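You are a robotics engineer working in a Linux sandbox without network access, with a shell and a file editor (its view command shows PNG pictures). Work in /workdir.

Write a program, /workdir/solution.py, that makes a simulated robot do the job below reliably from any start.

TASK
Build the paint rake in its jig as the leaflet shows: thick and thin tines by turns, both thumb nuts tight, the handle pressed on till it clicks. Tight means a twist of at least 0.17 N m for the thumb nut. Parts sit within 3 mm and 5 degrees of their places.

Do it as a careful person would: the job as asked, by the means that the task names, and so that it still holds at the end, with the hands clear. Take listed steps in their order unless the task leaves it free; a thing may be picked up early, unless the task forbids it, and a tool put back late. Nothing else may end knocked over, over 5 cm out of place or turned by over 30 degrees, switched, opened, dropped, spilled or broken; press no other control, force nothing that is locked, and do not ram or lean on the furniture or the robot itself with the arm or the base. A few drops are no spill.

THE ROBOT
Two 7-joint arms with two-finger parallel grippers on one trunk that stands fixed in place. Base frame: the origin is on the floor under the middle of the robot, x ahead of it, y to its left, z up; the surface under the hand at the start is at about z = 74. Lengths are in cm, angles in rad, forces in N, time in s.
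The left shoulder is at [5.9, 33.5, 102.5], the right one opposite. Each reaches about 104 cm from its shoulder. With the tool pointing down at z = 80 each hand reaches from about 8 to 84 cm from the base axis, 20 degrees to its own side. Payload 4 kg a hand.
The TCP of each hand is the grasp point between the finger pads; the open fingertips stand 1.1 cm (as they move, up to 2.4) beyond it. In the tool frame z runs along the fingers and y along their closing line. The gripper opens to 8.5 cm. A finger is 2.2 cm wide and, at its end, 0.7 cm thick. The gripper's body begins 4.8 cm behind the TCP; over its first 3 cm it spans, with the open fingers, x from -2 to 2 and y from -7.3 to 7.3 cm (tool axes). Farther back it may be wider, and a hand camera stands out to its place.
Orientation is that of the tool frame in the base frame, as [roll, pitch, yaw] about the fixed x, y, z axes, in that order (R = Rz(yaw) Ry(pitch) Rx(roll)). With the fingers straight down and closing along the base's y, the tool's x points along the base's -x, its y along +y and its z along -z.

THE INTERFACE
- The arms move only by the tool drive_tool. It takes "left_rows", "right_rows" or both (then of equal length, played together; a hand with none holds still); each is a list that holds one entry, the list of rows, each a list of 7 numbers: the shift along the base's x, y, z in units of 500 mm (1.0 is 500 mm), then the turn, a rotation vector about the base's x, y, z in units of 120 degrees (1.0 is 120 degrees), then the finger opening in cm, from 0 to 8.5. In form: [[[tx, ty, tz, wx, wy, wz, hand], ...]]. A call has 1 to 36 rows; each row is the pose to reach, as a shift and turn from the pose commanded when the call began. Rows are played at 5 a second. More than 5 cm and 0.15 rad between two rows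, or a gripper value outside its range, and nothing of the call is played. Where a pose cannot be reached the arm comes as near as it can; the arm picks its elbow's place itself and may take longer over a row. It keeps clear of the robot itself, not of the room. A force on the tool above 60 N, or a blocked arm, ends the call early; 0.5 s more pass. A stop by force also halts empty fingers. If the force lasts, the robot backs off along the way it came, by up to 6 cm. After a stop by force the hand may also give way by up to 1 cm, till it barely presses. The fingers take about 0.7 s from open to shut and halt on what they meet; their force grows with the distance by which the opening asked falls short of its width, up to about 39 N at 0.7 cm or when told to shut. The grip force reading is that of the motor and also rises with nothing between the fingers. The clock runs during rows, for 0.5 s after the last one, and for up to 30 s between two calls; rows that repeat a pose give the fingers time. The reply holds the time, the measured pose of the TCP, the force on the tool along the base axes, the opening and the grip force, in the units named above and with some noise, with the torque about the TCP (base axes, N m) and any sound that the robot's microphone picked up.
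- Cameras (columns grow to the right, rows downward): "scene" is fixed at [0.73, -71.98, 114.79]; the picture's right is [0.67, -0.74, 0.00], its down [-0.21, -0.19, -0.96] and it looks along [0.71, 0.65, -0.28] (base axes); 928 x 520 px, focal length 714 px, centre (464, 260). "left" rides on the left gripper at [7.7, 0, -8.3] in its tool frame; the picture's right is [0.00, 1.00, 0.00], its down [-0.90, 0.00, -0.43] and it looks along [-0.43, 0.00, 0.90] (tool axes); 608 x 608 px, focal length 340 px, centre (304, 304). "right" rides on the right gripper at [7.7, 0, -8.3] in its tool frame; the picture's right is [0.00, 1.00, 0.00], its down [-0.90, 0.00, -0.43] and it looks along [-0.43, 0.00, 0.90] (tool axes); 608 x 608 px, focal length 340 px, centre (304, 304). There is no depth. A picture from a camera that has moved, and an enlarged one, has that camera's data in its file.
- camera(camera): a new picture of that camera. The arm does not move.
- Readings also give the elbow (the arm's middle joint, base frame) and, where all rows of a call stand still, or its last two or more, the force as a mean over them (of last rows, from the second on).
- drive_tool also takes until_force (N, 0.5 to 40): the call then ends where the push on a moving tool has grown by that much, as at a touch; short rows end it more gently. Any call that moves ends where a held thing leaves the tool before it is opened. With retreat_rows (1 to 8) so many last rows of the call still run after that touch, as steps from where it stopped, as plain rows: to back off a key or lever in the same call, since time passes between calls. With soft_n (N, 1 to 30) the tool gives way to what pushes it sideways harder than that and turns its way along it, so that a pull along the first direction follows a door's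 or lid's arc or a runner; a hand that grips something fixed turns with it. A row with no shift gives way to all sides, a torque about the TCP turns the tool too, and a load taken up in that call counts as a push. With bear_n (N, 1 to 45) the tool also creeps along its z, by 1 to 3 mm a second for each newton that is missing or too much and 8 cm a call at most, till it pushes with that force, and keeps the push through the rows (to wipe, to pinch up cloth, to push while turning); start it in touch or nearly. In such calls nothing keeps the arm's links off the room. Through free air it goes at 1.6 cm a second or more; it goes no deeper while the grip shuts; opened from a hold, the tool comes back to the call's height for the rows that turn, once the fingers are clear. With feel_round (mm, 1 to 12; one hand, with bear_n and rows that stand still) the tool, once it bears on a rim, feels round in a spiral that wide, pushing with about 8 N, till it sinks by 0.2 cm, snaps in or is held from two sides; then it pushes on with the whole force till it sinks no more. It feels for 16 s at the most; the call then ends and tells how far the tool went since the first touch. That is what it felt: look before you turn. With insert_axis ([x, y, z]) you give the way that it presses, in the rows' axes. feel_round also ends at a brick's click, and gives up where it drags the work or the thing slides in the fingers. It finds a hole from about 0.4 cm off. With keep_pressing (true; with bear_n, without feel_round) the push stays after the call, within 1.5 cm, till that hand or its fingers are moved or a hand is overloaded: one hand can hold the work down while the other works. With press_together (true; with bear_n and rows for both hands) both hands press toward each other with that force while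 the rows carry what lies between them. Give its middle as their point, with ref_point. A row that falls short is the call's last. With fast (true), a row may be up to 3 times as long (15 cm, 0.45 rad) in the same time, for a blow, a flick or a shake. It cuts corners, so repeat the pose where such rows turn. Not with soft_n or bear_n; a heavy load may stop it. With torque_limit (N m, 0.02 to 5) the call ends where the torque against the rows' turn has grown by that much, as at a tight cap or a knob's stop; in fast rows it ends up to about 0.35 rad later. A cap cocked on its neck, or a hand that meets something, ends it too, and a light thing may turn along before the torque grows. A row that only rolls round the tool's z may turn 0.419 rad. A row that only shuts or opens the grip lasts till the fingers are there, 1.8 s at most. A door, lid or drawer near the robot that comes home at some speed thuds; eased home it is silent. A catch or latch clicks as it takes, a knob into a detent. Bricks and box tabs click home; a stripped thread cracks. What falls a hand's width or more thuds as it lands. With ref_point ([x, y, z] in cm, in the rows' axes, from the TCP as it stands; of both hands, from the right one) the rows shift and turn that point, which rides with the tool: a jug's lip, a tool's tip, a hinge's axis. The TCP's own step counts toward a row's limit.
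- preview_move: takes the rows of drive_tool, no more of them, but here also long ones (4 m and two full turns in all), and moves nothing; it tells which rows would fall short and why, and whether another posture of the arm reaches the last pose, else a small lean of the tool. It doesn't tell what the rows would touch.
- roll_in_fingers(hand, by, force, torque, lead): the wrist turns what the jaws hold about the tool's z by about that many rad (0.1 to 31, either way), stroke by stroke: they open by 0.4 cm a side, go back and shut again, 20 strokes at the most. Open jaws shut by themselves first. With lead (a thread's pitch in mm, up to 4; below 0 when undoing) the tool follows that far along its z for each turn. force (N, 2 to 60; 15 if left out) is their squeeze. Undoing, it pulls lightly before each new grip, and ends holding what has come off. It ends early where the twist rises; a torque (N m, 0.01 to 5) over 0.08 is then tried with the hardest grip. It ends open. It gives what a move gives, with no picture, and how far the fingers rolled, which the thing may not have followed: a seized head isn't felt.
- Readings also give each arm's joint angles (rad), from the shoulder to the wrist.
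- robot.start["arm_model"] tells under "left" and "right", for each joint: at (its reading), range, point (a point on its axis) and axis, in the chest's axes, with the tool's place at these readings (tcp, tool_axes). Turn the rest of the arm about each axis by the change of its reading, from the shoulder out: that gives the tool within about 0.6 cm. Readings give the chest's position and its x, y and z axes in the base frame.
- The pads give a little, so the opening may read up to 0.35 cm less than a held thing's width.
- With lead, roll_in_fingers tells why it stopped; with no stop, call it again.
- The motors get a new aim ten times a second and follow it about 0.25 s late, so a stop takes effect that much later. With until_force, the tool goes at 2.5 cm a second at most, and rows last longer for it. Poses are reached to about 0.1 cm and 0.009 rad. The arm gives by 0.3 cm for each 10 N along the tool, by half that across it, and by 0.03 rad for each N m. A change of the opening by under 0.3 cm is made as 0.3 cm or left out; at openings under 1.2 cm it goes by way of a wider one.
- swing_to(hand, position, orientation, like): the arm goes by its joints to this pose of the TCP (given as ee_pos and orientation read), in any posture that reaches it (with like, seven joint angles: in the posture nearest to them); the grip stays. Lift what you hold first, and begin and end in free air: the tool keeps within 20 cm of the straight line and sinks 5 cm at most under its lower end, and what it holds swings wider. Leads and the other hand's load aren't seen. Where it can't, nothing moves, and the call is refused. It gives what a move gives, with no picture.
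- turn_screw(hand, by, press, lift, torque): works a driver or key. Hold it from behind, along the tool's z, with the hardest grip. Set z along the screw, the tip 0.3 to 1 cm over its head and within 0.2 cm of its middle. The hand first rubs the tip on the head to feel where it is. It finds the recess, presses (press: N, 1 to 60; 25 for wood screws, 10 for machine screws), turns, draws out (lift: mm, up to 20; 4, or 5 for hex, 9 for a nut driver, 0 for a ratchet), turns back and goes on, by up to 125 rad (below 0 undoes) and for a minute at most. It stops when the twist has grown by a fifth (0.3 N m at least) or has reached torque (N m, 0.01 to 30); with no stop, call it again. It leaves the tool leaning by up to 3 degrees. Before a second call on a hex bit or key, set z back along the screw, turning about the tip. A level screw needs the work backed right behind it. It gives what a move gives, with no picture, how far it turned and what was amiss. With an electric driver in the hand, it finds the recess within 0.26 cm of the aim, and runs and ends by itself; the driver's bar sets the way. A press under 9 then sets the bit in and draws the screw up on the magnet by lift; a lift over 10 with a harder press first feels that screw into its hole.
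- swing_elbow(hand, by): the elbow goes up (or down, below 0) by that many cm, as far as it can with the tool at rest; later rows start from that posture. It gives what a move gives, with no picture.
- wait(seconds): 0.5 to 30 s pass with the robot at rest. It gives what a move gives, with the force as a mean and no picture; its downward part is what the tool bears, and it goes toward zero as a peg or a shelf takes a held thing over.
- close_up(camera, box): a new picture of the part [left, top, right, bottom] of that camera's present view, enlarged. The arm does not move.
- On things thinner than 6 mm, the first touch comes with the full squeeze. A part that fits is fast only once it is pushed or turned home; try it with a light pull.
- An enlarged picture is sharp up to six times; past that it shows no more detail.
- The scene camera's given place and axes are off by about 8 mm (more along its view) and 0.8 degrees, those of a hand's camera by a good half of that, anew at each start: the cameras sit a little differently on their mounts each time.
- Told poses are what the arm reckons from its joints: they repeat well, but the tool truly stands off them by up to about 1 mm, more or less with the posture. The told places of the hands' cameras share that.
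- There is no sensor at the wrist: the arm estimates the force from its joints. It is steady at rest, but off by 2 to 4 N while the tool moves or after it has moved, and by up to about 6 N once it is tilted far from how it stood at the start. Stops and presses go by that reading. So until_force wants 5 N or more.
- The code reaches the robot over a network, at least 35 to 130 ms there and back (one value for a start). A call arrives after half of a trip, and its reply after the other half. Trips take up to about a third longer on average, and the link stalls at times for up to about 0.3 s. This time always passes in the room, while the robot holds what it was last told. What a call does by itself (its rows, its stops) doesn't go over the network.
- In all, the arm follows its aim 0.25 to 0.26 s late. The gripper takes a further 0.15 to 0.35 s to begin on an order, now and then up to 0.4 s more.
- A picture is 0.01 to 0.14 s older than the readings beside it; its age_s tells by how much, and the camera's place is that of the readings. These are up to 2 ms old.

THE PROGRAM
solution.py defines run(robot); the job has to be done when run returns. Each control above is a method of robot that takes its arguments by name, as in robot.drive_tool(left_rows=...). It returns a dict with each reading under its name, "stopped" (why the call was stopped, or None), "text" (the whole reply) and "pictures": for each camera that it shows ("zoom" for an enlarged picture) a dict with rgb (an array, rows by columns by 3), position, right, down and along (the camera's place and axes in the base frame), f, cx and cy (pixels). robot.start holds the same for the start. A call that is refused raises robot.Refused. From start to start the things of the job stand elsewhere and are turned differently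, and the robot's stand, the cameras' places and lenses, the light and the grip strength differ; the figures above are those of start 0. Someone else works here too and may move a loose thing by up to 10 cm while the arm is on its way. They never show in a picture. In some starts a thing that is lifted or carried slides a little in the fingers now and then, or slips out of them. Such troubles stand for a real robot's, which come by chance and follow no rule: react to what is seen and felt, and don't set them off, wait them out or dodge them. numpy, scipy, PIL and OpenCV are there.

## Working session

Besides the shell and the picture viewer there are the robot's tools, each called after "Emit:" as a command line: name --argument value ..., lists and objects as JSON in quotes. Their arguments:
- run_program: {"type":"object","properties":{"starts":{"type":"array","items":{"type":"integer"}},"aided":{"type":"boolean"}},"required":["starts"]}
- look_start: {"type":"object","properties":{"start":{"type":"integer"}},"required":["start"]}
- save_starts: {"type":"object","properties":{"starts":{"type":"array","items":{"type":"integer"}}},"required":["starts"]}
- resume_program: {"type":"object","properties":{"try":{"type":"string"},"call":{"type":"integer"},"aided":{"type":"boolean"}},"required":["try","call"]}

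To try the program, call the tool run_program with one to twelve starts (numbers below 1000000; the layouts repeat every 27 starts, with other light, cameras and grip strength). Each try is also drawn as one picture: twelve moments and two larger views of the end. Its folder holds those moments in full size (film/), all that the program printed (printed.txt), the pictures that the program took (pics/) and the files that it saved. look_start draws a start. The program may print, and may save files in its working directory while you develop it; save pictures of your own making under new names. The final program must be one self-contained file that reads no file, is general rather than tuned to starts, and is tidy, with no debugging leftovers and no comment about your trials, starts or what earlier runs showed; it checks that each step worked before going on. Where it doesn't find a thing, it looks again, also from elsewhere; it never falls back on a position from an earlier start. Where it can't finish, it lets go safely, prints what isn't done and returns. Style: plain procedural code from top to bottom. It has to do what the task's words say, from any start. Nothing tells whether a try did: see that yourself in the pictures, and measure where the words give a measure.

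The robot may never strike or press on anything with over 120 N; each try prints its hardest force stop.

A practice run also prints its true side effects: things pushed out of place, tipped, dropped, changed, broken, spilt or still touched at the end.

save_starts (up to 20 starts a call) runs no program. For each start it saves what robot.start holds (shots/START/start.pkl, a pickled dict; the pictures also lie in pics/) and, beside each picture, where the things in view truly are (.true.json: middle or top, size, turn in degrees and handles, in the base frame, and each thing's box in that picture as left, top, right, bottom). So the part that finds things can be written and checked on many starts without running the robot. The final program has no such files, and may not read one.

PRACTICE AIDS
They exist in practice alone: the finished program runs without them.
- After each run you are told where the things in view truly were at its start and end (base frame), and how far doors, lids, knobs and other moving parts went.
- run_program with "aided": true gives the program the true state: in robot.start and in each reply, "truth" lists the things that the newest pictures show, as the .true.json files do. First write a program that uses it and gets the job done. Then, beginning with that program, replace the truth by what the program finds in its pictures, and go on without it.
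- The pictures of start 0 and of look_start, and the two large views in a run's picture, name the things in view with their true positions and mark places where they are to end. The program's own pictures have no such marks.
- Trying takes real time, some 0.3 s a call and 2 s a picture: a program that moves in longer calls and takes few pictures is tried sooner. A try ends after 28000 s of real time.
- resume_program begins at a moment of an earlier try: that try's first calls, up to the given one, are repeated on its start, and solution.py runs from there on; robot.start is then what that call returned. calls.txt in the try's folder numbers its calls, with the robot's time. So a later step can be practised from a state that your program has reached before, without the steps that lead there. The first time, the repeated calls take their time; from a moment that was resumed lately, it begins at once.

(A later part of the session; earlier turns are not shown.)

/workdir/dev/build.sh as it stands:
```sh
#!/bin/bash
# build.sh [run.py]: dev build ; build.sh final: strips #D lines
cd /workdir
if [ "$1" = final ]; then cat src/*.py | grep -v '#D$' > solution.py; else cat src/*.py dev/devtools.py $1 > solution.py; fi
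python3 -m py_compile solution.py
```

```bash
cd /workdir && sed -n 960,1500p solution.py
```

```text
        least = min(least, (np.linalg.norm(np.maximum(out, 0), axis=1) + np.minimum(out.max(axis=1), 0)).min())
    return least


def clearance(body, obstacles, enough=1.0, floor=True):
    """How far a body keeps from the obstacles and, with floor, from the table and the wall, up to enough."""
    points = skin(body)
    least = min(enough, points[:, 2].min() - table["z"], table["left"] - points[:, 1].max()) if floor else enough
    for thing in obstacles:
        theirs = skin(thing)
        if least > 0 and (points.min(axis=0) < theirs.max(axis=0) + enough).all() and (
                theirs.min(axis=0) < points.max(axis=0) + enough).all():
            least = min(least, distance_to(thing, points), distance_to(body, theirs))
    return least


def bodies_at(hand, p, r, gap=None):
    """The gripper and what it holds, as they would be at a pose."""
    bodies = [hand_body(p, r, opening(hand) if gap is None else gap)]
    if hand in held:
        thing, grip_p, grip_r = held[hand]
        bodies.append(part(thing["kind"], p + r @ grip_p, r @ grip_r))
    return bodies


def room_at(hand, p, r, gap=None, enough=1.0):
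    obstacles = others_than() + bodies_at(OTHER[hand], *tool(OTHER[hand]))
    return min(clearance(body, obstacles, enough) for body in bodies_at(hand, p, r, gap))


def raise_elbow(hand):
    """Keep the elbow up, where it is clear of the walls."""
    p, r = tool(hand)
    along = unit(p - WRIST_LENGTH * r[:, 2] - shoulder[hand])
    out = np.array(now[hand + "_elbow"]) - shoulder[hand]
    out -= along * (out @ along)
    sunk = np.linalg.norm(out) * np.hypot(*along[:2]) - out[2]
    if sunk > 5:
        call("swing_elbow", hand=hand, by=float(sunk - 1))


def travel(hand, p, r, gap=None, margin=1.5):
    """Go to a pose by the lowest way that keeps clear of everything."""
    p0, r0 = tool(hand)
    at_ends = min(room_at(hand, p0, r0, gap, margin), room_at(hand, p, r, gap, margin))
    least_bend = min(wrist_bend(hand, p0, r0), wrist_bend(hand, p, r), 0.1) - 0.1
    ways = [[(p, r)]]
    for rise in (0, 2, 5, 9, 14):
        height = max(p0[2], p[2]) + rise
        for back in (0, 8, 16):
            ways.append([(at_height(q, height) - back * unit(flat(q - shoulder[hand])) * (q[0] > 55), s)
                         for q, s in ((p0, r0), (p, r))] + [(p, r)])
    for wanted, way in product((at_ends - 0.05, at_ends / 2 - 0.05), ways):
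        poses = [pose for a, b in zip([(p0, r0)] + way, way) for pose in path_between(hand, *a, *b, 1.5)]
        if all(ARM_FOLD - 4 < stretch(hand, *pose) < ARM_REACH + 1 and wrist_bend(hand, *pose) > least_bend
               and room_at(hand, *pose, gap, margin) >= wanted for pose in poses):
            break
    else:
        raise Mishap("no free way for the %s hand" % hand)
    for q, s in way:
        if np.linalg.norm(q - tool(hand)[0]) > 8:
            raise_elbow(hand)
        if not go(hand, q, s, gap):
            raise Mishap("the %s hand was stopped on its way" % hand)


# ---------------------------------------------------------------- looking round

NEEDED = {"clamp": 1, "spine": 1, "handle": 1, "nut": 2, "thick": 4, "thin": 3}
EASY_JOINTS = [-0.3, 0.3, -0.1, 1.7, 0.0, 1.2, 1.8]
ROOM_BEYOND_RACK = 32   # the hands keep within this of the tine rack's middle, as a wall runs along that side
last_seen = []          # parts that have gone missing, as they last were


def is_wound_up(hand):
    return (np.abs(now[hand + "_joint angles"])[[0, 2, 4]] > (1.4, 1.4, 1.6)).any()


def unwind(hand, p, r):
    """Where the shoulder or the wrist has wound itself up, swing to a pose in the easy posture."""
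    if is_wound_up(hand):
        try:
            call("swing_to", hand=hand, position=p.tolist(), like=EASY_JOINTS,
                 orientation=Rotation.from_matrix(r).as_euler("xyz").tolist())
        except Mishap as mishap:
            print("The %s arm keeps its posture: %s" % (hand, mishap))


def park(hand):
    """Take a hand up and out of the way."""
    place, axes = np.array([42, 40 * SIDE[hand], 102]), pointing(-SIDE[hand] * np.pi / 2)
    p, r = tool(hand)
    if np.linalg.norm(p - place) < 1:
        return
    if p[2] < 96 or np.linalg.norm(p - tool(OTHER[hand])[0]) < 15:
        p = p - 5 * r[:, 2]
        go(hand, p)
        back = 8 if stretch(hand, p, r) > ARM_REACH - 8 else 0
        go(hand, at_height(p - back * unit(flat(p - shoulder[hand])), max(p[2], 99)))
    unwind(hand, place, axes)
    go(hand, place, axes, None if hand in held else 8.5)
    if np.linalg.norm(tool(hand)[0] - place) > 10:
        raise Mishap("the %s hand was stopped on its way" % hand)
    unwind(hand, place, axes)


def park_both():
    for hand in sorted(HANDS, key=lambda hand: hand in held):
        park(hand)


def view_from(hand, target, distance, yaw, z=-UP, radius=None):
    """A picture from about that distance, cut to a radius round the target, as a list that is empty without room."""
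    for farther in (0, 5, 10):
        p, r = viewpoint(hand, target, distance + farther, yaw, z, 0.15)
        if reachable(hand, p, r) and room_at(hand, p, r, enough=4) >= 4:
            travel(hand, p, r, margin=3.5)
            return [enlarged(hand, target, radius) if radius else picture(hand)]
    return []


def tour(hand, shift):
    """Pictures of this hand's half of the table from many sides; y and bearings are those of the right hand."""
    stops = [(62, -30, 36, 140, 0, 0), (52, -14, 30, 90, 0, 0), (58, -4, 38, 60, 60, 20), (68, -26, 38, 0, 0, 22),
             (56, -22, 28, -60, 0, 0), (58, -16, 32, -110, 30, 20), (60, -34, 34, -30, -70, 24),
             (48, -12, 30, 20, 170, 14), (64, -22, 34, 110, -30, 24)]
    mirror = -SIDE[hand]
    views = []
    for x, y, distance, yaw, toward, lean in stops:
        yaw, toward, lean = np.radians([yaw * mirror, toward * mirror, lean])
        views += view_from(hand, np.array([x - shift, y * mirror, table["z"]]), distance, yaw, leaning(toward, lean))
    park(hand)
    return views


def is_set_up():
    return len(table_tint) == len(HANDS)


def near_edge(views):
    """How far ahead the table's colour begins."""
    grid = level_grid(np.array([30, 0, table["z"]]), 20, 1.0)
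    colours = top_view(views, grid, [])
    bare = colours.any(axis=2) & (np.hypot(colours[..., 0], colours[..., 1]) < 0.12) & (colours[..., 2] > -0.6)
    return grid[0, np.argmax(bare.mean(axis=0) > 0.6), 0]


def set_up_cameras():
    """Find how the cameras sit, and the table's colour, height and edge; gives the pictures taken for that."""
    told_mount.clear()
    park_both()
    views, marks = [], []
    for hand in ("right", "left"):
        own_views = tour(hand, 0)
        tie_to_tool(hand, own_views)
        for shift in (4, 8, None):
            points = calibrate(hand, own_views, np.array([57, 18 * SIDE[hand], table["z"] + 0.3]))
            if points is not None:
                break
            if shift is None:
                raise Trouble("the %s camera finds too few landmarks" % hand)
            own_views += tour(hand, shift)
        grid = level_grid(np.array([55, 15 * SIDE[hand], table["z"]]), 35, 0.8)
        table_tint[hand] = np.median(np.vstack([tint(sample(view, project(view, grid)))[in_sight(view, grid)]
                                                for view in own_views]), axis=0)
        views += own_views
        marks += list(points[:, 2])
    table["z"] = np.median([z for z in marks if abs(z - table["z"]) < 0.5])
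    table["front"] = near_edge(views)
    return views


def move_jig_to(found):
    """Note a new pose of the jig; what is mounted in it goes along."""
    jig = all_of("jig")[0]
    r = frame(found["r"][:, 0] * np.sign(found["r"][:, 0] @ jig["r"][:, 0]), found["r"][:, 2])
    for thing in mounted.values():
        thing.update(p=found["p"] + r @ own(jig, thing["p"]), r=r @ jig["r"].T @ thing["r"])
    jig.update(p=found["p"], r=r)


def look_closer(kind, target, radius):
    """Search a small place in enlarged pictures from several sides; gives the part, if there, as a list."""
    hand = "left" if target[1] > 0 else "right"
    outward = bearing(target - shoulder[hand])
    radius += FOOTPRINTS[kind][-1][0] / 2
    park(OTHER[hand])
    views = []
    for side, lean in ((0, 0), (1.6, 0.4), (0, 0.4), (-1.6, 0.4), (3.1, 0.3)):
        views += view_from(hand, target, 24, outward + 0.6 * np.sin(side), leaning(outward + side, lean), radius)
    park(hand)
    found = search(kind, views, target, radius, others_than()) if len(views) > 1 else []
    return [thing for thing in found[:1] if fits_well(thing, 0.1)]


def missing(kind):
    return NEEDED[kind] - len(all_of(kind))


def search_area(kind):
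    """The middle and radius of where a kind may be: all that the hands reach, or for tines, round rack and jig."""
    stands = [stand["p"] for stand in all_of("rack") + all_of("jig")]
    return (np.mean(stands, axis=0), 42) if kind in BORE and len(stands) == 2 else (np.array([62, -3, 0]), 55)


def take_stock(views):
    """Find the jig, the stands and all loose parts in the views; look closer where one seems to be or last was."""
    last_seen.extend(thing for thing in things if thing["kind"] in NEEDED and is_loose(thing))
    things[:] = others_than(*last_seen) + [thing for thing, _, _ in held.values()]
    if not all_of("leaflet"):
        things.extend(find_leaflet(views))
    for kind in STANDS:
        for found in search(kind, views, *search_area(kind), others_than(*all_of(kind)))[:1]:
            if not fits_well(found):
                continue
            if not all_of(kind):
                things.append(found)
            elif kind == "jig":
                move_jig_to(found)
            else:
                all_of(kind)[0].update(found)
    for rack in all_of("rack"):
        table["left"] = min(table["left"], rack["p"][1] + ROOM_BEYOND_RACK)
    doubts = []
    for kind in filter(missing, NEEDED):
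        found = search(kind, views, *search_area(kind), others_than(), missing(kind))
        doubts += [(thing, middle_of(thing), 3) for thing in found[:missing(kind) + 2]]
        things.extend(thing for thing in found if thing["score"] > SURE_FIT)
    last_seen[:] = [thing for thing in last_seen if missing(thing["kind"]) and not is_known(thing, things)]
    doubts += [(thing, at_height(middle_of(thing), table["z"] + 2), 12) for thing in last_seen[::-1][:4]]
    looked_at = []
    for thing, place, radius in doubts:
        if missing(thing["kind"]) and not is_known(thing, things + looked_at):
            things.extend(look_closer(thing["kind"], place, radius))
            looked_at.append(thing)


def look_round(shift):
    park_both()
    take_stock(tour("right", shift) + tour("left", shift))


# ---------------------------------------------------------------- picking up and putting down

# Where a kind is gripped for mounting (points of its own frame, the best first), its width there,
# and how far the fingertips should reach past that point.
GRIPS = {
    "spine": ([(u, 0, 0.7) for u in (0, 2, -2, 4, -4, 6, -6)], 2.6, 0.5),
    "clamp": ([(u, 0, 0.5) for u in (0, 2, -2, 4, -4, 6, -6)], 2.6, 0.32),
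    "nut": ([(0, 0, 0.6)], 2.45, 0.35),
    "thick": ([(0, 0, 0.5)], 1.2, 0.3),
    "thin": ([(0, 0, 0.5)], 1.2, 0.3),
    "handle": ([(0, 0, 5.8)], 2.7, 1.0),
}
# The same for a part that lies on its side.
SIDE_GRIPS = {
    "spine": ([(u, 0, 0.7) for u in (4, -4, 6, -6, 2, -2)], 1.4, 0.8),
    "clamp": ([(u, 0, 0.5) for u in (4, -4, 6, -6, 2, -2)], 1.0, 0.8),
    "nut": ([(0, 0, 0.6)], 2.45, 0.3),
    "thick": ([(0, 0, -1.5), (0, 0, -2.2)], 0.72, 0.35),
    "thin": ([(0, 0, -1.5), (0, 0, -2.2)], 0.41, 0.3),
    "handle": ([(0, 0, 1.1)], 2.8, 1.0),
}
HELD_FIRM = (0.08, 0.1, 0.05, 0.02, 0.03, 0.02)
HELD_LOOSE = (0.7, 0.2, 0.7, 0.1, 0.3, 0.1)


def slant_of(thing, r):
    """The angle by which a tool with these axes is off from straight above the thing's top."""
    return angle_between(-r[:, 2], thing["r"][:, 2])


def ready_to_mount(thing, r):
    return slant_of(thing, r) < (0.07 if thing["kind"] == "nut" else 0.35)


def tilt_left(nut, r):
    """How far off upright a nut gripped with these tool axes stays when the tool leans as far as the table allows."""
    top = nut["r"][:, 2] @ r
    lean = np.clip(np.arctan2(top[0], -top[2]), -0.6, 1.1)
    return angle_between(top, [np.sin(lean), 0, -np.cos(lean)])


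def offered_face(giver):
    """The side by which the other hand is to take the held thing: its top, or first a flank of an upturned bar."""
    thing, _, grip_r = held[giver]
    return np.array([0.0, 1.0, 0.0]) if thing["kind"] in BARS and grip_r[2, 2] > 0.8 else UP


def ways_in(hand, thing, awkward):
    """Directions from which the fingers may come at a thing."""
    if OTHER[hand] in held:
        return [-thing["r"] @ offered_face(OTHER[hand])]
    faces = np.vstack([thing["r"].T, -thing["r"].T])[[1, 2, 4, 5] if thing["kind"] in BARS else [2, 5]]
    outward = bearing(thing["p"] - shoulder[hand])
    leans = (0.3, 0.6, 0.85, 1.1) if awkward else (0.15, 0.3, 0.45)
    sides = np.arange(8) * np.pi / 4 if awkward else (0, 0.7, -0.7, 1.6, -1.6)
    slanted = [leaning(outward + side, lean) for lean in leans for side in sides]
    return [way for way in faces if way[2] < -0.7] + [-UP] + slanted


def grip_spots(thing, r, awkward):
    """Where a tool with these axes may grip a thing, as (cost, the place of the fingertips, width)."""
    kind, across = thing["kind"], abs(r[:, 1] @ thing["r"])
    from_side = across[2] > across[1] if kind in BARS else slant_of(thing, r) > 0.9
    points, width, past = (SIDE_GRIPS if from_side else GRIPS)[kind]
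    spots_on = [(point, width) for point in points]
    if awkward and kind in BARS:
        spots_on += [((u, *points[0][1:]), width) for u in (8, -8, 11, -11)]
    elif awkward and from_side and kind == "handle":
        spots_on += [((0, 0, 5.0), 2.7), ((0, 0, 6.8), 2.7)]
    elif awkward and from_side and kind in BORE:
        spots_on += [((0, 0, 0.5), 1.2), ((0, 0, -3.2), width)]
    askew = np.arccos(min(across.max(), 1)) if kind in BARS else 0
    return [(6 * askew + 0.2 * rank + 4 * short + abs(aside), place_of(thing, point) + r @ (aside, 0, past - short),
             width + 2.4 * np.sin(askew))
            for rank, (point, width) in enumerate(spots_on) for aside in ((0, 0.6, -0.6) if awkward else [0])
            for short in (0, 0.1, 0.2, 0.4, 0.7) if short < past - 0.05]


def grip_choices(hand, thing, awkward):
    """Ways to grip a thing where it is, as (cost, place, axes, width), the cheapest first."""
    axis = thing["r"][:, 0 if thing["kind"] in BARS else 2]
    choices = []
    for z in ways_in(hand, thing, awkward):
        end_on = abs(z @ axis) > 0.99
        for x in [thing["r"] @ heading(k * np.pi / 8) for k in range(16)] if end_on else (axis, -axis):
            r = frame(x, z)
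            roll = twist(hand, middle_of(thing), r)
            cost = 3 * angle_between(z, -UP) + 3 * (not ready_to_mount(thing, r))
            cost += 0.3 * x[1] * SIDE[hand] + 0.15 * roll ** 2
            cost += 15 * tilt_left(thing, r) if thing["kind"] == "nut" else 0
            for more, tips, width in grip_spots(thing, r, awkward) if abs(roll) < TWIST_LIMIT - 0.1 else []:
                p = tips - fingertips(width) * z
                if all(ARM_FOLD < stretch(hand, q, r) < ARM_REACH for q in (p, p - 7 * z)):
                    choices.append((cost + more, p, r, width))
    return sorted(choices, key=lambda choice: choice[0])


def best_grip(hand, thing, obstacles, awkward=False):
    """The cheapest grip with room for the fingers, as (cost, place, axes, width, opening), or None."""
    obstacles = [other for other in obstacles if np.linalg.norm(other["p"] - thing["p"]) < 65]
    best = None
    for cost, p, r, width in grip_choices(hand, thing, awkward)[:3000 if awkward else 600]:
        if best and cost > best[0]:
            break
        if clearance(hand_body(p, r, width), obstacles) < 0.08 or not reachable(hand, p, r):
            continue
        for spare in (1.6, 0.9, 0.5):
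            room = clearance(hand_body(p - 0.4 * r[:, 2], r, width + spare), obstacles, 0.5)
            worth = cost + 6 * (0.5 - room) + 0.5 / spare
            if room > 0.1 and (not best or worth < best[0]):
                best = worth, p, r, width, width + spare
    return best


def look_again(thing, views, reach=1.0, slack=FREE):
    """Refit a thing that should be where it was; tells whether it is."""
    found = fit(thing, views, reach, slack, others=others_than(thing))
    if fits_well(found):
        thing.update(found)
    return fits_well(found)


def is_other_tine(thing, views):
    """Whether a tine has the colour of the other kind of tine rather than its own."""
    if thing["kind"] not in BORE:
        return False
    shares = {kind: colour_share(dict(thing, kind=kind), views, others_than(thing)) for kind in BORE}
    return max(shares.values()) > shares[thing["kind"]] + 0.4


def tell_faces(nut, view):
    """Note which face of a nut is its top. The other one is countersunk, and only that one takes the thread."""
    facing = unit((view["at"] - middle_of(nut)) @ nut["r"])[2]
    radii = np.linspace(0.56, 0.2, 37)
    spokes = np.array([np.outer(radii, heading(k * np.pi / 18)) for k in range(36)]) + UP * 1.2 * (facing > 0)
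    shade = np.log(sample(view, project(view, place_of(nut, spokes)), 1.5).mean(axis=2) + 8)
    change = abs(shade[:, 4:] - shade[:, :-4])
    edge = (change > 0.1) & (change == ndimage.maximum_filter1d(change, 7, axis=1))
    mouth = radii[2:-2][np.where(edge.any(axis=1), edge.argmax(axis=1), -1)]
    countersunk = np.median(mouth[:18] + mouth[18:]) / 2 > 0.36
    if abs(facing) > 0.2 and countersunk == (facing > 0):
        nut.update(p=place_of(nut, 1.2 * UP), r=nut["r"] @ turn([np.pi, 0, 0]))


def take_hold(hand, thing):
    p, r = tool(hand)
    held[hand] = thing, (thing["p"] - p) @ r, r.T @ thing["r"]


def check_hold(hand):
    """Measure how the held thing sits in the fingers; gives the picture.

    One picture tells distance poorly, so the last measure counts strongly unless the thing has slid."""
    thing = held[hand][0]
    view = enlarged(hand, skin(thing), 0.8)
    bare = dict(view, moving=view["moving"][:1])
    p, r = tool(hand)
    firm = fit(thing, [bare], 0.3, HELD_FIRM, r)
    slid = fit(thing, [bare], 1.2, HELD_LOOSE, r)
    if not fits_well(firm, 0.1) and not fits_well(slid, 0.1):
        view = enlarged(hand, skin(thing), 4)
        bare, pads = dict(view, moving=view["moving"][:1]), p + 1.7 * r[:, 2]
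        for pivot in [turn(angle * r[:, 1]) for angle in (0, 0.3, -0.3, 0.6, -0.6, 0.9, -0.9)]:
            guess = part(thing["kind"], pads + pivot @ (thing["p"] - pads), pivot @ thing["r"])
            slid = max(slid, fit(guess, [bare], 1.2, HELD_LOOSE, r), key=lambda one: one["score"])
    moved = np.linalg.norm(firm["p"] - thing["p"]) > 0.15 or slid["score"] > firm["score"] + 0.04
    found = slid if moved and slid["score"] > firm["score"] - 0.04 else firm
    if not fits_well(found):
        raise Mishap("the %s is not seen in the fingers" % NAMES[thing["kind"]])
    thing.update(found)
    if thing["kind"] == "nut":
        tell_faces(thing, view)
    take_hold(hand, thing)
    return dict(view, moving=bare["moving"] + [dict(thing)])


def come_in(hand, p, r, beside):
    """Move the open fingers the last stretch to a pose, feeling for anything in their way."""
    for _ in range(3):
        touched = drive(hand, p - tool(hand)[0], step=0.4, until_force=10)["stopped"]
        if np.linalg.norm(p - tool(hand)[0]) < (0.35 if touched else 0.5):
            if not touched:
                settle(hand, p, r, [(0, 0, 2)], 0.06, 2)
            return
        drive(hand, -0.5 * r[:, 2])
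    drive(hand, -3 * r[:, 2])
    raise Mishap("the fingers met something beside the %s" % NAMES[beside])


def is_still_there(thing, views):
    """Refit a thing that is to be gripped. The newest view must show it by itself, as it may just have been moved."""
    return (look_again(thing, views, 0.8, (0.5, 0.5, 0.15, 0.05, 0.05, 0.1)) and not is_other_tine(thing, views)
            and fits_well(fit(thing, views[-1:], 0.3, (0.1, 0.1, 0.1, 0.01, 0.01, 0.01), others=others_than(thing))))


def grasp(hand, thing):
    """Come up to a thing, which the other hand may be holding, and shut the fingers on it."""
    def plan():
        obstacles = others_than(thing) + [hand_body(*tool(OTHER[hand]), opening(OTHER[hand]))]
        return best_grip(hand, thing, obstacles) or best_grip(hand, thing, obstacles, awkward=True)

    views = []
    for back in (7.0, 3.0):
        grip = plan()
        if grip is None:
            raise Mishap("no room to grip the %s" % NAMES[thing["kind"]])
        _, p, r, width, gap = grip
        travel(hand, p - back * r[:, 2], r, gap)
        views.append(enlarged(hand, skin(thing), 1.5))
        if not is_still_there(thing, views):
            raise Mishap("the %s is not where it was" % NAMES[thing["kind"]])
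        if thing["kind"] == "nut":
            tell_faces(thing, views[-1])
        if OTHER[hand] in held:
            take_hold(OTHER[hand], thing)
    _, p, r, width, gap = plan() or grip
    travel(hand, p - 3 * r[:, 2], r, gap)
    settle(hand, p - 2 * r[:, 2], r, [(0, 0, 2)], 0.06, 3)
    come_in(hand, p, r, thing["kind"])
    if abs(set_fingers(hand, 0) - width) > min(0.7, width / 2):
        set_fingers(hand, gap)
        drive(hand, -3 * r[:, 2])
        raise Mishap("the fingers missed the %s" % NAMES[thing["kind"]])
    take_hold(hand, thing)


def way_out(hand):
    """The level draw after which the held thing lifts clear of whatever is over it."""
    p, r = tool(hand)

    def trouble(draw):
        points = [p + 0.4 * UP + k * draw for k in np.linspace(0.2, 1, 5)] + [p + draw + h * UP for h in range(1, 11)]
        return sum(0.4 - room_at(hand, q, r, enough=0.4) for q in points) + 0.02 * np.linalg.norm(draw)

    if trouble(np.zeros(3)) < 0.3:
        return np.zeros(3)
    return min((length * heading(k * np.pi / 6) for length in (0, 1.5, 3, 5, 7) for k in range(12)), key=trouble)


def pick(hand, thing):
    """Grasp a thing and lift it; one that does not stand upright may first have to come out from under something."""
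    grasp(hand, thing)
    upright = thing["r"][2, 2] > 0.95 and (thing["kind"] in BORE or tool(hand)[1][2, 2] < -0.95)
    on_stud = thing["kind"] == "nut" and clearance(thing, all_of("spine"), floor=False) < -0.25
    draw = np.zeros(3) if upright or on_stud else way_out(hand)
    if draw.any():
        drive(hand, 0.4 * UP)
        drive(hand, draw, step=0.5, until_force=10)
    drive(hand, UP * (5.0 if thing["kind"] in BORE else 3.0))
    check_hold(hand)


def drag_clear(thing):
    """Press shut fingertips on a part that lies too close to something and drag it out; tells whether it could."""
    points, obstacles = skin(thing), others_than(thing)
    top = at_height(points[points[:, 2] > points[:, 2].max() - 0.1].mean(axis=0), points[:, 2].max())
    hand = min(HANDS, key=lambda hand: np.linalg.norm(top - shoulder[hand]))

    def room(way):
        return sum(clearance(slid_by(thing, k * way + lift * UP), obstacles, 4, floor=False)
                   for k, lift in product((1, 2, 3), (0, 3)))

    ways = sorted((heading(k * np.pi / 6) for k in range(12)), key=room, reverse=True)[:4]
    for lean, way, behind, facing in product((0, 0.25), ways, (0.7, 0.3, 0), (1, -1)):
        r = frame(facing * way, leaning(bearing(-way), lean))
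        p = top - behind * way - fingertips(0) * r[:, 2] + 1.1 * lean * UP
        if all(reachable(hand, p + k * way + 4 * UP, r)
               and clearance(hand_body(p + k * way, r, 0), obstacles, floor=False) > 0.05 for k in range(4)):
            park(OTHER[hand])
            travel(hand, p + 4 * UP, r, 0)
            settle(hand, p + 2 * UP, r, [(0, 0, 2)], 0.06, 3)
            if drive(hand, -2.8 * UP, step=0.2, until_force=6)["stopped"]:
                drive(hand, 3 * way, step=0.2, bear_n=6)
            drive(hand, 4 * UP)
            return True
    return False


def let_go(hand, spare=1.2, back=3.0):
    held.pop(hand, None)
    set_fingers(hand, min(opening(hand) + spare, 8.5))
    drive(hand, -back * tool(hand)[1][:, 2])


def free_spots(hand):
    """Where the held thing may lie till it is gripped anew, as (cost, spot, what it lies on): near and well inside."""
    thing = held[hand][0]
    places = [(np.array([table["front"] + ahead, y, table["z"]]), [])
              for ahead, y in product(range(13, 50, 3), range(-30, 28, 3))]
    if thing["kind"] == "nut":
        places += [(place_of(board, (u, v, 0.9)), [board])
                   for board, u, v in product(all_of("board"), range(-6, 7, 3), range(-4, 5, 4))]
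    takers = (hand, "right") if thing["kind"] == "nut" else HANDS
    return [(0.01 * np.linalg.norm(spot - middle_of(thing)) + 0.04 * max(table["front"] + 22 - spot[0], 0), spot, under)
            for spot, under in places
            if all(stretch(taker, spot + 10 * UP, pointing(0)) < ARM_REACH - 1 for taker in takers)
            and all(distance_to(other, spot[None]) > 4 for other in others_than(*under))]
```

```bash
cd /workdir && sed -n 1500,2075p solution.py
```

```text
def come_to_rest(thing, lying, ground):
    """Note how a thing that was let go tips about its lowest point: onto its side or upright, a nut the nearest way."""
    top = thing["r"][:, 2]
    rest = heading(bearing(top)) if lying else UP
    if thing["kind"] == "nut":
        rest = unit(max((2 * UP, -2 * UP, heading(bearing(top))), key=lambda way: way @ top))
    tipping, pivot = turn(swing(top, rest)), min(skin(thing), key=lambda point: point[2])
    thing.update(p=pivot + tipping @ (thing["p"] - pivot), r=tipping @ thing["r"])
    thing["p"] += UP * (ground - skin(thing)[:, 2].min())


def put_down(hand):
    """Set the held thing on a free spot, as near to a steady rest as the gripper allows."""
    thing, grip_p, grip_r = held[hand]
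    lying = thing["kind"] in (*BORE, "handle") and slant_of(thing, tool(hand)[1]) > 0.35
    turns = []
    for yaw, share in product(np.arange(0, 2 * np.pi, np.pi / 6), (1, 0.85, 0.7, 0.55, 0.42, 0.33, 0.2, 0)):
        top = pointing(yaw) @ grip_r[:, 2]
        needed = swing(top, heading(bearing(top)) if lying else UP)
        r = turn(share * needed) @ pointing(yaw)
        gripper, load = bodies_at(hand, -r @ grip_p, r, opening(hand) + 1)
        height = max(0.2 - skin(gripper)[:, 2].min(), -skin(load)[:, 2].min())
        fall = height + skin(load)[:, 2].min()
        askew = (1 - share) * np.linalg.norm(needed) * (2 if thing["kind"] == "nut" else 1)
        turns.append((askew + 2 * fall + 0.03 * wrap(yaw) ** 2 + 0.15 * SIDE[hand] * r[1, 2], height, r))
    choices = product(sorted(turns, key=lambda choice: choice[0])[:36], free_spots(hand))
    for (_, height, r), (_, spot, under) in sorted(choices, key=lambda pair: 3 * pair[0][0] + pair[1][0]):
        p = spot + height * UP - r @ grip_p
        if reachable(hand, p, r) and reachable(hand, p + 4 * UP, r) and all(
                clearance(body, others_than(*under), 3, floor=False) >= 3 for body in bodies_at(hand, p, r)):
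            break
    else:
        raise Mishap("no free spot for the %s" % NAMES[thing["kind"]])
    travel(hand, p + 4 * UP, r)
    drive(hand, -4.1 * UP, step=0.3, until_force=6)
    let_go(hand, 1.0, 4.0)
    come_to_rest(thing, lying, spot[2])


def meeting_poses(giver):
    """Poses that hold the thing out toward the other hand, the handiest first."""
    _, grip_p, grip_r = held[giver]
    face = grip_r @ offered_face(giver)
    apart = unit(UP + face)
    poses = []
    for ahead, height, aside, roll in product((44, 50, 56), (85, 90, 96, 103), (0, 0.35, -0.35, 0.7, -0.7), range(16)):
        toward_taker = frame(UP, heading(aside - SIDE[giver] * np.pi / 2))
        r = toward_taker @ turn(UP * roll * np.pi / 8) @ frame([1, 1, 0], apart).T
        p = np.array([ahead, 0, height]) - r @ grip_p
        downward = r @ (UP - face) @ [0.2, 0, -1]
        if r[2, 2] < 0.1 and reachable(giver, p, r):
            cramped = 3 * max(0.45 - wrist_bend(giver, p, r), 0) + 0.15 * twist(giver, p, r) ** 2
            poses.append((0.05 * height + abs(aside) - 3 * downward + cramped, p, r))
    return [pose[1:] for pose in sorted(poses, key=lambda pose: pose[0])]


def hand_over(giver):
    """Pass the held thing to the other hand; tells whether there is a way to."""
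    taker = OTHER[giver]
    park(taker)
    for p, r in meeting_poses(giver)[:200]:
        gripper, load = bodies_at(giver, p, r)
        if room_at(giver, p, r, enough=3) >= 3:
            grip = best_grip(taker, load, others_than() + [gripper])
            if grip and clearance(hand_body(*grip[1:3], grip[4]), others_than(), 3) >= 3:
                break
    else:
        return False
    travel(giver, p, r)
    check_hold(giver)
    grasp(taker, held[giver][0])
    let_go(giver, 1.5, 7.0)
    park(giver)
    check_hold(taker)
    return True


# ---------------------------------------------------------------- setting a part into its place

# For each kind: what it goes onto, at which height of that, and how far over its seat it first meets it.
SEATS = {"spine": ("jig", POCKET_FLOOR, 0.8), "thick": ("spine", 1.4, 4.0), "thin": ("spine", 1.4, 4.0),
         "clamp": ("spine", 2.4, 2.1), "nut": ("spine", 3.4, 1.1), "handle": ("clamp", 1.0, 1.4)}
LEADS = {"spine": [(-11, 0, 0), (11, 0, 0)], "clamp": [(x, 0, 0) for x in STUDS], "nut": [(0, 0, 0)],
         "thick": [(0, 0, -4)], "thin": [(0, 0, -4)], "handle": [(0, 0, 0)]}
HOVER = 0.5


def seat_of(kind, along):
    """A part of that kind as it would sit in its place."""
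    base = all_of(SEATS[kind][0])[0]
    return part(kind, place_of(base, (along, 0, SEATS[kind][1])), base["r"])


def fallen_into_place(kind, along):
    """The loose part that has slipped onto its stud or pin, or None."""
    seat = seat_of(kind, along)
    for thing in filter(is_loose, all_of(kind)):
        if (abs(middle_of(thing) - middle_of(seat)) < (0.4, 0.4, 1.0)).all() and abs(thing["r"][2, 2]) > 0.97:
            return thing
    return None


def tool_for(hand, seat, like):
    """The pose, with axes like the given ones, that has the held thing in the seat."""
    _, grip_p, grip_r = held[hand]
    x = like @ grip_r[:, 0]
    if seat["kind"] in BARS:
        x = seat["r"][:, 0] * np.sign(x @ seat["r"][:, 0])
    r = frame(x, seat["r"][:, 2]) @ grip_r.T
    return seat["p"] - r @ grip_p, r


def seating_axes(hand, seat):
    """The tool's axes that suit the seat best."""
    across = bearing(seat["r"][:, 0])
    choices = []
    for yaw in across + np.arange(0, 2 * np.pi, np.pi / 4 if seat["kind"] in ("nut", "handle") else np.pi):
        p, r = tool_for(hand, seat, pointing(yaw))
        high = p + UP * (SEATS[seat["kind"]][2] + 2)
        room = clearance(hand_body(high, r, opening(hand) + 1), others_than())
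        if reachable(hand, high, r) and room > 0.5:
            choices.append((abs(twist(hand, p, r)) + 0.01 * r[0, 0], len(choices), r))
    return min(choices)[2] if choices else None


def line_up(hand, along):
    """Hold the part just over its place; gives the tool's place with the part seated."""
    kind = held[hand][0]["kind"]
    base, lift = all_of(SEATS[kind][0])[0], SEATS[kind][2] + HOVER
    seat = seat_of(kind, along)
    r = seating_axes(hand, seat)
    if r is None:
        raise Mishap("the place of the %s is out of reach" % NAMES[kind])
    p, r = tool_for(hand, seat, r)
    shown = place_of(seat, LEADS[kind]) + UP * SEATS[kind][2]
    offsets = [(-4, 3, -8), (1, -3, -2)] if kind in BARS else [(-7, 0, -3), (0, 5, -2), (0, -5, -2)]
    views = []
    for q in [p + UP * lift + r @ offset for offset in offsets]:
        if len(views) < 2 - (kind in BORE) and reachable(hand, q, r) and room_at(hand, q, r) > 0.8:
            travel(hand, q, r)
            views.append(enlarged(hand, shown, 3))
            see_base(base, views)
    for _ in range(3):
        p, r = tool_for(hand, seat_of(kind, along), r)
        travel(hand, p + UP * lift, r)
        settle(hand, p + UP * lift, r, held[hand][1] + LEADS[kind] @ held[hand][2].T, 0.1, 2)
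        before = own(seat_of(kind, along), place_of(held[hand][0], LEADS[kind]))
        view = check_hold(hand)
        if kind in BORE:
            see_base(base, views + [view])
        if abs(own(seat_of(kind, along), place_of(held[hand][0], LEADS[kind])) - before).max() < 0.2:
            break
    p, r = tool_for(hand, seat_of(kind, along), r)
    settle(hand, p + UP * lift, r, held[hand][1] + LEADS[kind] @ held[hand][2].T, 0.03)
    return p


def see_base(base, views):
    if not look_again(base, views, 0.6, (0.4, 0.4, 0.1, 0.01, 0.01, 0.03)):
        raise Mishap("the %s is not where it was" % NAMES[base["kind"]])


def short_of(hand, p):
    return tool(hand)[0][2] - p[2]


def lower_in(hand, along, aim, enough):
    """Lower the held part toward aim cm over its seat, again and again till it gets lower than enough."""
    kind = held[hand][0]["kind"]
    for _ in range(4):
        p = line_up(hand, along)
        drive(hand, -UP * (short_of(hand, p) - aim), step=0.2, until_force=8)
        if short_of(hand, p) < enough:
            return
        drive(hand, UP * (SEATS[kind][2] + HOVER + 0.3 - short_of(hand, p)))
    raise Mishap("the %s does not go into its place" % NAMES[kind])


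def is_seated(thing, along, views, within=0.25):
    """Whether the views show the part level in its place. It cannot be too low, though it may seem a little so."""
    seat = seat_of(thing["kind"], along)
    seen = look_again(thing, views, 0.8, (0.3, 0.3, 0.5, 0.03, 0.03, 0.03))
    off = thing["p"] - seat["p"]
    return (seen and abs(off[:2]).max() < within and -0.6 < off[2] < within
            and angle_between(thing["r"][:, 2], seat["r"][:, 2]) < 0.06)


def sits_right(hand, thing, along):
    """Look, from where the hand is and from beside that, whether a part sits in its place."""
    thing.update(seat_of(thing["kind"], along))
    p, r = tool(hand)
    views = [enlarged(hand, skin(thing), 1.0)]
    for offset in ((-6, 0, -1), (0, 5, -1), (0, -5, -1)):
        if len(views) < 2 and reachable(hand, p + r @ offset, r) and room_at(hand, p + r @ offset, r) > 0.8:
            travel(hand, p + r @ offset, r)
            views.append(enlarged(hand, skin(thing), 1.0))
    return is_seated(thing, along, views)


# ---------------------------------------------------------------- the thumb nuts and the handle

PITCH = 0.1
FREE_TURNS = 4.5            # a nut has not met the clamp bar yet after these
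SNUG, TIGHT = 0.26, 0.38    # N m, well over the twist asked for, as the wrist reads it roughly
NUT_GAP = 3.8


def see_nut(hand, nut, views=()):
    views = [*views, enlarged(hand, skin(nut), 1.5)]
    if not look_again(nut, views, 0.6, (0.15, 0.15, 0.4, 0.01, 0.01, 0.01)):
        for place in [place for place, thing in mounted.items() if thing is nut]:
            del mounted[place]
        raise Mishap("a nut is not seen on its stud")


def nut_grip(nut):
    return nut["p"] + UP * (0.35 + fingertips(2.45))


def come_to_nut(hand, nut):
    """Bring the open fingers round a nut that is on its stud."""
    r = pointing(bearing(nut["p"] - shoulder[hand]))
    travel(hand, nut_grip(nut) + r @ (-5, 0, -6), r, NUT_GAP + 0.5)
    views = [enlarged(hand, skin(nut), 1.5)]
    travel(hand, nut_grip(nut) + 3 * UP, r)
    see_nut(hand, nut, views)
    settle(hand, nut_grip(nut) + 2 * UP, r, [(0, 0, 2)], 0.06, 3)
    come_in(hand, nut_grip(nut), r, "nut")


def roll_nut(hand, nut, turns, torque=SNUG):
    """Screw the nut between the fingers down by so many turns; tells whether the twist rose to the torque first."""
    goal = nut["turns"] + turns
    for _ in range(6):
        reply = call("roll_in_fingers", hand=hand, by=2 * np.pi * min(goal - nut["turns"], 2), force=15,
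                     torque=torque, lead=10 * PITCH)
        asked[hand] = opening(hand)
        rolled = abs(reply["fingers rolled"]) / (2 * np.pi)
        nut.update(p=nut["p"] - UP * PITCH * rolled, turns=nut["turns"] + rolled)
        see_nut(hand, nut)
        settle(hand, nut_grip(nut), frame(tool(hand)[1][:, 0], -UP), [(0, 0, 2)], 0.05, 4)
        if "torque asked for" in (reply["stopped"] or ""):
            return True
        if goal - nut["turns"] < 0.05:
            break
    return False


def put_nut_on(along):
    """Set a nut on its stud and screw it most of the way down."""
    bring_jig_near()
    hand, seat = "right", seat_of("nut", along)
    nut = mounted.get(("nut", along)) or fallen_into_place("nut", along)
    if nut and nut.get("turns", 0) > FREE_TURNS - 0.05:
        return
    if nut:
        if held:
            put_down(*held)
        nut.update(p=middle_of(nut) - UP * MIDDLE["nut"], r=seat["r"])
        park("left")
        come_to_nut(hand, nut)
        tell_faces(nut, enlarged(hand, skin(nut), 1.5))
        nut["turns"] = np.clip(FREE_TURNS + 1 - (nut["p"] - seat["p"])[2] / PITCH, 0, FREE_TURNS - 0.1)
    if not nut or nut["r"][2, 2] < 0:
        mounted.pop(("nut", along), None)
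        hand = fetch("nut", along)
        lower_in(hand, along, 0.5, 0.95)
        nut = held.pop(hand)[0]
        nut["turns"] = 0
    mounted["nut", along] = nut
    roll_nut(hand, nut, FREE_TURNS - nut["turns"])
    drive(hand, 4 * UP)


def tighten_nuts():
    """Screw the nuts down by turns, so that neither tips the clamp bar, till both are tight."""
    for along in STUDS:
        put_nut_on(along)
    park("left")
    snug, tight = set(), set()
    for along in STUDS * 10:
        nut = mounted["nut", along]
        come_to_nut("right", nut)
        if roll_nut("right", nut, 0.75):
            snug.add(along)
            if len(snug) == 2:
                roll_nut("right", nut, 0.18, TIGHT)
                tight.add(along)
        drive("right", 4 * UP)
        if along in tight and not sits_right("right", nut, along):
            raise Mishap("a nut is not down on the clamp bar")
        if len(tight) == 2:
            return
    raise Mishap("the nuts do not come tight")


def press_handle_on():
    """Press the handle onto its pin till it clicks."""
    if ("handle", 0) in mounted:
        return
    bring_jig_near()
    handle = fallen_into_place("handle", 0)
    if handle:
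        hand = "left"
        park("right")
        grasp(hand, handle)
    else:
        hand = fetch("handle", 0)
        handle = held[hand][0]
        lower_in(hand, 0, 0.1, 0.6)
    held.pop(hand)
    clicked = any("heard" in drive(hand, -1.5 * UP, step=0.1, until_force=push)["text"] for push in (24, 32, 40))
    if clicked:
        handle.update(seat_of("handle", 0))
        mounted["handle", 0] = handle
    let_go(hand, 1.5, 5.0)
    if not clicked:
        raise Mishap("the handle does not click")


# ---------------------------------------------------------------- sliding the jig

LOW = 0.25      # the height of fingertips that push the jig by the edge of its plate


def within_reach(jig, margin=0.0):
    """Whether the left hand reaches all holes and the pin, and the right one has room to turn both nuts."""
    work = [("left", u, 16) for u in HOLES["thick"]] + [("left", 0, 20)] + [("right", u, 16) for u in STUDS]
    if any(stretch(hand, place_of(jig, (u, 0, z)), pointing(0)) > ARM_REACH - margin for hand, u, z in work):
        return False
    turning = [hand_body(place_of(jig, (u, 0, 12)), pointing(yaw), NUT_GAP)
               for u in STUDS for yaw in np.arange(-1.5, 1.6, 0.5)]
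    return all(clearance(gripper, all_of("leaflet"), 5) > 2 + margin for gripper in turning)


def push_pose(jig, before, shift):
    """A hand, pose and opening with which both fingertips push the jig, already slid by before, by shift."""
    way, length = unit(shift), np.linalg.norm(shift)
    rake = list(mounted.values())
    rest = others_than(jig, *rake)
    jig, rake = slid_by(jig, before), [slid_by(thing, before) for thing in rake]
    steps = [way * s for s in np.linspace(0, length, int(length / 2) + 2)]
    least = min(1.0, clearance(jig, rest, floor=False) - 0.05)
    if any(clearance(slid_by(jig, step), rest, floor=False) < least for step in steps):
        return None
    if abs(way @ jig["r"][:, 1]) > 0.5:
        faces = [(-3.96, LOW, 8.5)]
    else:
        faces = [(-12.72, 3.8, 2.6)] + ([] if rake else [(9.27, 3.8, 2.6)]) + [(-13.48, LOW, 5.5)]
    hands = sorted(HANDS, key=lambda hand: np.linalg.norm(jig["p"] - shoulder[hand]))
    for on_post, on_plate in zip((0.18, 0.3, 0.1, 0, -0.1, -0.2, -0.35), (0.03, -0.08, 0.1, 0.15, -0.2, 0.2, -0.35)):
        for (distance, height, gap), hand, facing in product(faces, hands, (1, -1)):
            lean = on_plate if height == LOW else on_post
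            r = frame(facing * way, leaning(bearing(way), lean))
            tips = jig["p"] + way * (distance - 1.1 - 0.6) + UP * (height + 1.1 * abs(np.sin(lean)))
            p = tips - fingertips(gap) * r[:, 2]
            gripper = hand_body(p, r, gap)
            if (all(reachable(hand, q, r) for q in (p + 6 * UP, p + shift + 6 * UP))
                    and clearance(gripper, [jig], floor=False) > 0.25 and clearance(gripper, rake, floor=False) >= 1
                    and all(clearance(slid_by(gripper, step), rest, floor=False) > 0.7 for step in steps)):
                return hand, p, r, gap
    return None


def next_push(jig, will_do):
    """The first of at most two pushes, along the jig and across it, that bring it to a place that will do."""
    ticks = np.arange(-22.0, 23.0)
    for u, v in sorted(product(ticks, ticks), key=lambda uv: np.abs(uv).sum() + 3 * np.count_nonzero(uv)):
        legs = [leg for leg in (u * flat(jig["r"][:, 0]), v * flat(jig["r"][:, 1])) if leg.any()]
        if legs and will_do(slid_by(jig, sum(legs))):
            for first, *second in (legs, legs[::-1]):
                pose = push_pose(jig, np.zeros(3), first)
                if pose and all(push_pose(jig, first, leg) for leg in second):
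                    return first, pose
    raise Mishap("no free way to slide the jig")


def see_jig(hand):
    jig = all_of("jig")[0]
    outward = bearing(jig["p"] - shoulder[hand])
    views = [view for yaw in (-0.8, 0.8) for view in view_from(hand, jig["p"] + 3 * UP, 26, outward + yaw)]
    found = fit(jig, views, 2.0, ON_TABLE, others=others_than(jig))
    found = fit(found, views, 0.5, ON_TABLE, others=others_than(jig))
    if not fits_well(found):
        raise Mishap("the jig is not where it was")
    move_jig_to(found)


def push_along(hand, p, shift):
    """Push slowly from p on by shift, keeping the fingertips at their height; gives how far they went."""
    way, length = unit(shift), np.linalg.norm(shift)
    stops = 0
    for k in range(int(length) + 8):
        off = tool(hand)[0] - p
        if length - off @ way < 0.25 or stops == 3:
            break
        ahead = way * min(length - off @ way + 0.1, 0.6 if k < 6 else 2)
        level = UP * np.clip(0.03 * force(hand)[2] - off[2], -0.3, 0.3)
        stops += bool(drive(hand, ahead + level, step=0.2, until_force=40)["stopped"])
    return (tool(hand)[0] - p) @ way


def slide_jig(done, will_do):
    """Push the jig over the table till it is at a place that counts as done; will_do is the stricter aim."""
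    jig = all_of("jig")[0]
    for _ in range(6):
        if done(jig):
            return
        hand = next_push(jig, will_do)[1][0]
        park(OTHER[hand])
        see_jig(hand)
        shift, (hand, p, r, gap) = next_push(jig, will_do)
        park(OTHER[hand])
        travel(hand, p + 5 * UP, r, gap)
        settle(hand, p + 4 * UP, r, within=0.1, tries=2)
        come_in(hand, p, r, "jig")
        move_jig_to(slid_by(jig, unit(shift) * max(push_along(hand, p, shift + 0.6 * unit(shift)) - 0.6, 0)))
        drive(hand, -1.8 * unit(shift))
        drive(hand, 6 * UP)
        see_jig(hand)
    if not done(jig):
        raise Mishap("the jig does not slide to where it should")


def bring_jig_near():
    if held and not within_reach(all_of("jig")[0]):
        put_down(*held)
    slide_jig(within_reach, lambda jig: within_reach(jig, 1.0))


def put_jig_back():
    home = all_of("jig")[0]["home"]
    slide_jig(lambda jig: np.linalg.norm(jig["p"] - home) < 2.5, lambda jig: np.linalg.norm(jig["p"] - home) < 1.2)


# ---------------------------------------------------------------- the job

ATTEMPTS = 8


def easiest(kind):
    """The hand and the loose part of that kind that it best takes next, or None. One on the rake comes first."""
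    usual = "left" if kind in BORE else "right"
    choices = []
    for thing in filter(is_loose, all_of(kind)):
        in_the_way = clearance(thing, mounted.values(), floor=False) < 1
        for awkward in (False, True):
            grips = [(best_grip(hand, thing, others_than(thing), awkward), hand) for hand in HANDS]
            choices += [(grip[0] + 3 * (hand != usual) + 10 * awkward - 100 * in_the_way, hand, thing)
                        for grip, hand in grips if grip]
            if any(grip for grip, _ in grips):
                break
    return min(choices, key=lambda choice: choice[0])[1:] if choices else None


def pick_one(kind):
    choice = easiest(kind)
    if choice is None:
        if any(drag_clear(thing) for thing in filter(is_loose, all_of(kind))):
            raise Mishap("the %s first had to be dragged clear" % NAMES[kind])
        raise Mishap("no %s is found where a hand can grip it" % NAMES[kind])
    hand, thing = choice
    park(OTHER[hand])
    pick(hand, thing)


def fetch(kind, along):
    """Get a part into a hand so that it can be mounted; gives that hand."""
    for _ in range(6):
        if not held:
            pick_one(kind)
        (hand, (thing, _, _)), = held.items()
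        if is_wound_up(hand):
            park(hand)
        r = tool(hand)[1]
        if ready_to_mount(thing, r) and seating_axes(hand, seat_of(kind, along)) is not None:
            return hand
        if kind == "nut" or slant_of(thing, r) < 0.9 or not hand_over(hand):
            put_down(hand)
    raise Mishap("the %s cannot be gripped the right way" % NAMES[kind])


def lay_in(kind, along):
    """Put the spine, a tine or the clamp bar in its place."""
    bring_jig_near()
    hand = fetch(kind, along)
    thing = held[hand][0]
    lower_in(hand, along, -0.1, 0.8 if kind in BORE else 0.25)
    let_go(hand, 1.0, 4.0)
    if not sits_right(hand, thing, along):
        raise Mishap("the %s does not sit right" % NAMES[kind])
    mounted[kind, along] = thing


def survey():
    if not is_set_up():
        take_stock(set_up_cameras())
    if not all_of("jig"):
        raise Mishap("the jig is not found")
    all_of("jig")[0]["home"] = all_of("jig")[0]["p"].copy()


def secure_handle():
    """Lay the handle on the table if it lies so near the board's edge that a jolt would send it rolling."""
    bring_jig_near()
    for board, handle in product(all_of("board"), all_of("handle")):
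        inside = (SHAPES["board"]["solids"][0][1] - abs(own(board, middle_of(handle))))[:2].min()
        if not held and 0 < inside < 2.5 and abs(handle["r"][2, 2]) < 0.1:
            pick_one("handle")
    if held:
        put_down(*held)


def inspect_rake():
    """Look whether the clamp bar, the nuts and the handle, which cover the rest, still sit as they should."""
    jig = all_of("jig")[0]
    hand = min(HANDS, key=lambda hand: np.linalg.norm(jig["p"] - shoulder[hand]))
    park(OTHER[hand])
    outward = bearing(jig["p"] - shoulder[hand])
    views = [view for side in (-1.2, 0, 1.2)
             for view in view_from(hand, jig["p"] + 9 * UP, 27, outward + side / 2, leaning(outward + side, 0.4), 15)]
    for (kind, along), thing in mounted.items():
        if kind in ("clamp", "nut", "handle") and not is_seated(thing, along, views, 0.4):
            raise Mishap("the %s is not seen in its place" % NAMES[kind])


def keep_trying(step, *arguments):
    """Do a step; after a mishap, look at everything anew and begin it again."""
    for attempt in range(ATTEMPTS):
        try:
            if attempt and is_set_up():
                look_round(3 * (attempt % 3))
                if held and attempt % 2 == 0:
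                    put_down(*held)
            return step(*arguments)
        except Mishap as mishap:
            reason = str(mishap)
            print("At %.0f s: %s." % (now["t"], reason))
    raise Trouble(reason)


def leave_safely():
    """Set down what a hand holds and take both hands away from the work."""
    for _ in range(3):
        try:
            park_both()
            if held:
                put_down(*held)
            return park_both()
        except Mishap as mishap:
            print("While clearing the hands: %s." % mishap)


def run(the_robot):
    global robot
    robot = the_robot
    take_readings(robot.start)
    for hand in HANDS:
        asked[hand] = 8.5
        shoulder[hand] = np.array([5.9, 33.5 * SIDE[hand], 102.5])
    steps = [("find the parts", survey), ("keep the handle from rolling off", secure_handle),
             ("lay the spine in the jig", lay_in, "spine", 0)]
    steps += [("put in a " + NAMES[kind], lay_in, kind, along) for kind in HOLES for along in HOLES[kind]]
    steps += [("lay the clamp bar on", lay_in, "clamp", 0)]
    steps += [("screw a thumb nut on", put_nut_on, along) for along in STUDS]
    steps += [("tighten the thumb nuts", tighten_nuts), ("press the handle on", press_handle_on),
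              ("slide the jig back to its place", put_jig_back), ("look the rake over", inspect_rake)]
    try:
        while steps:
            keep_trying(*steps[0][1:])
            steps.pop(0)
        print("The rake is built.")
    except Trouble as trouble:
        print("Stopped: %s. Not done: %s." % (trouble, "; ".join(step[0] for step in steps)))
    leave_safely()
```

```bash
cd /workdir && cat dev/r5.py && awk 'length>120' solution.py | wc -l && python3 -m pyflakes solution.py 2>&1 | head; python3 - <<'E'
import re,ast
s=open('/workdir/solution.py').read()
t=ast.parse(s)
names=[n.name for n in t.body if isinstance(n,(ast.FunctionDef,ast.ClassDef))]
for n in t.body:
    if isinstance(n,ast.Assign):
        for x in n.targets:
            for y in ast.walk(x):
                if isinstance(y,ast.Name): names.append(y.id)
for n in names:
    if len(re.findall(r'\b'+n+r'\b',s))<2: print('unused',n)
E
dev/build.sh dev/r5.py
```

```text
real_run=run
MAX_MISHAPS=9
def run(bot):
    rng=np.random.default_rng(int(abs(bot.start['pictures']['scene']['position'][0])*1e4)+SEED)
    sab=Saboteur(bot); count={}
    def nxt(kind):
        count[kind]=count.get(kind,0)+1
        if rng.random()<CHANCE.get(kind,0) and sum(v for k,v in count.items() if k=='drops')<DROPS:
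            count['drops']=count.get('drops',0)+1
            return rng.uniform(1,{'nut':45,'handle':50}.get(kind,42))
    sab.next=nxt
    real_run(sab); save_state('state.pkl')
SEED=0; DROPS=5; CHANCE=dict(spine=.5,thick=0,thin=0,clamp=.6,nut=.4,handle=.6)
0
python3.13: No module named pyflakes
```

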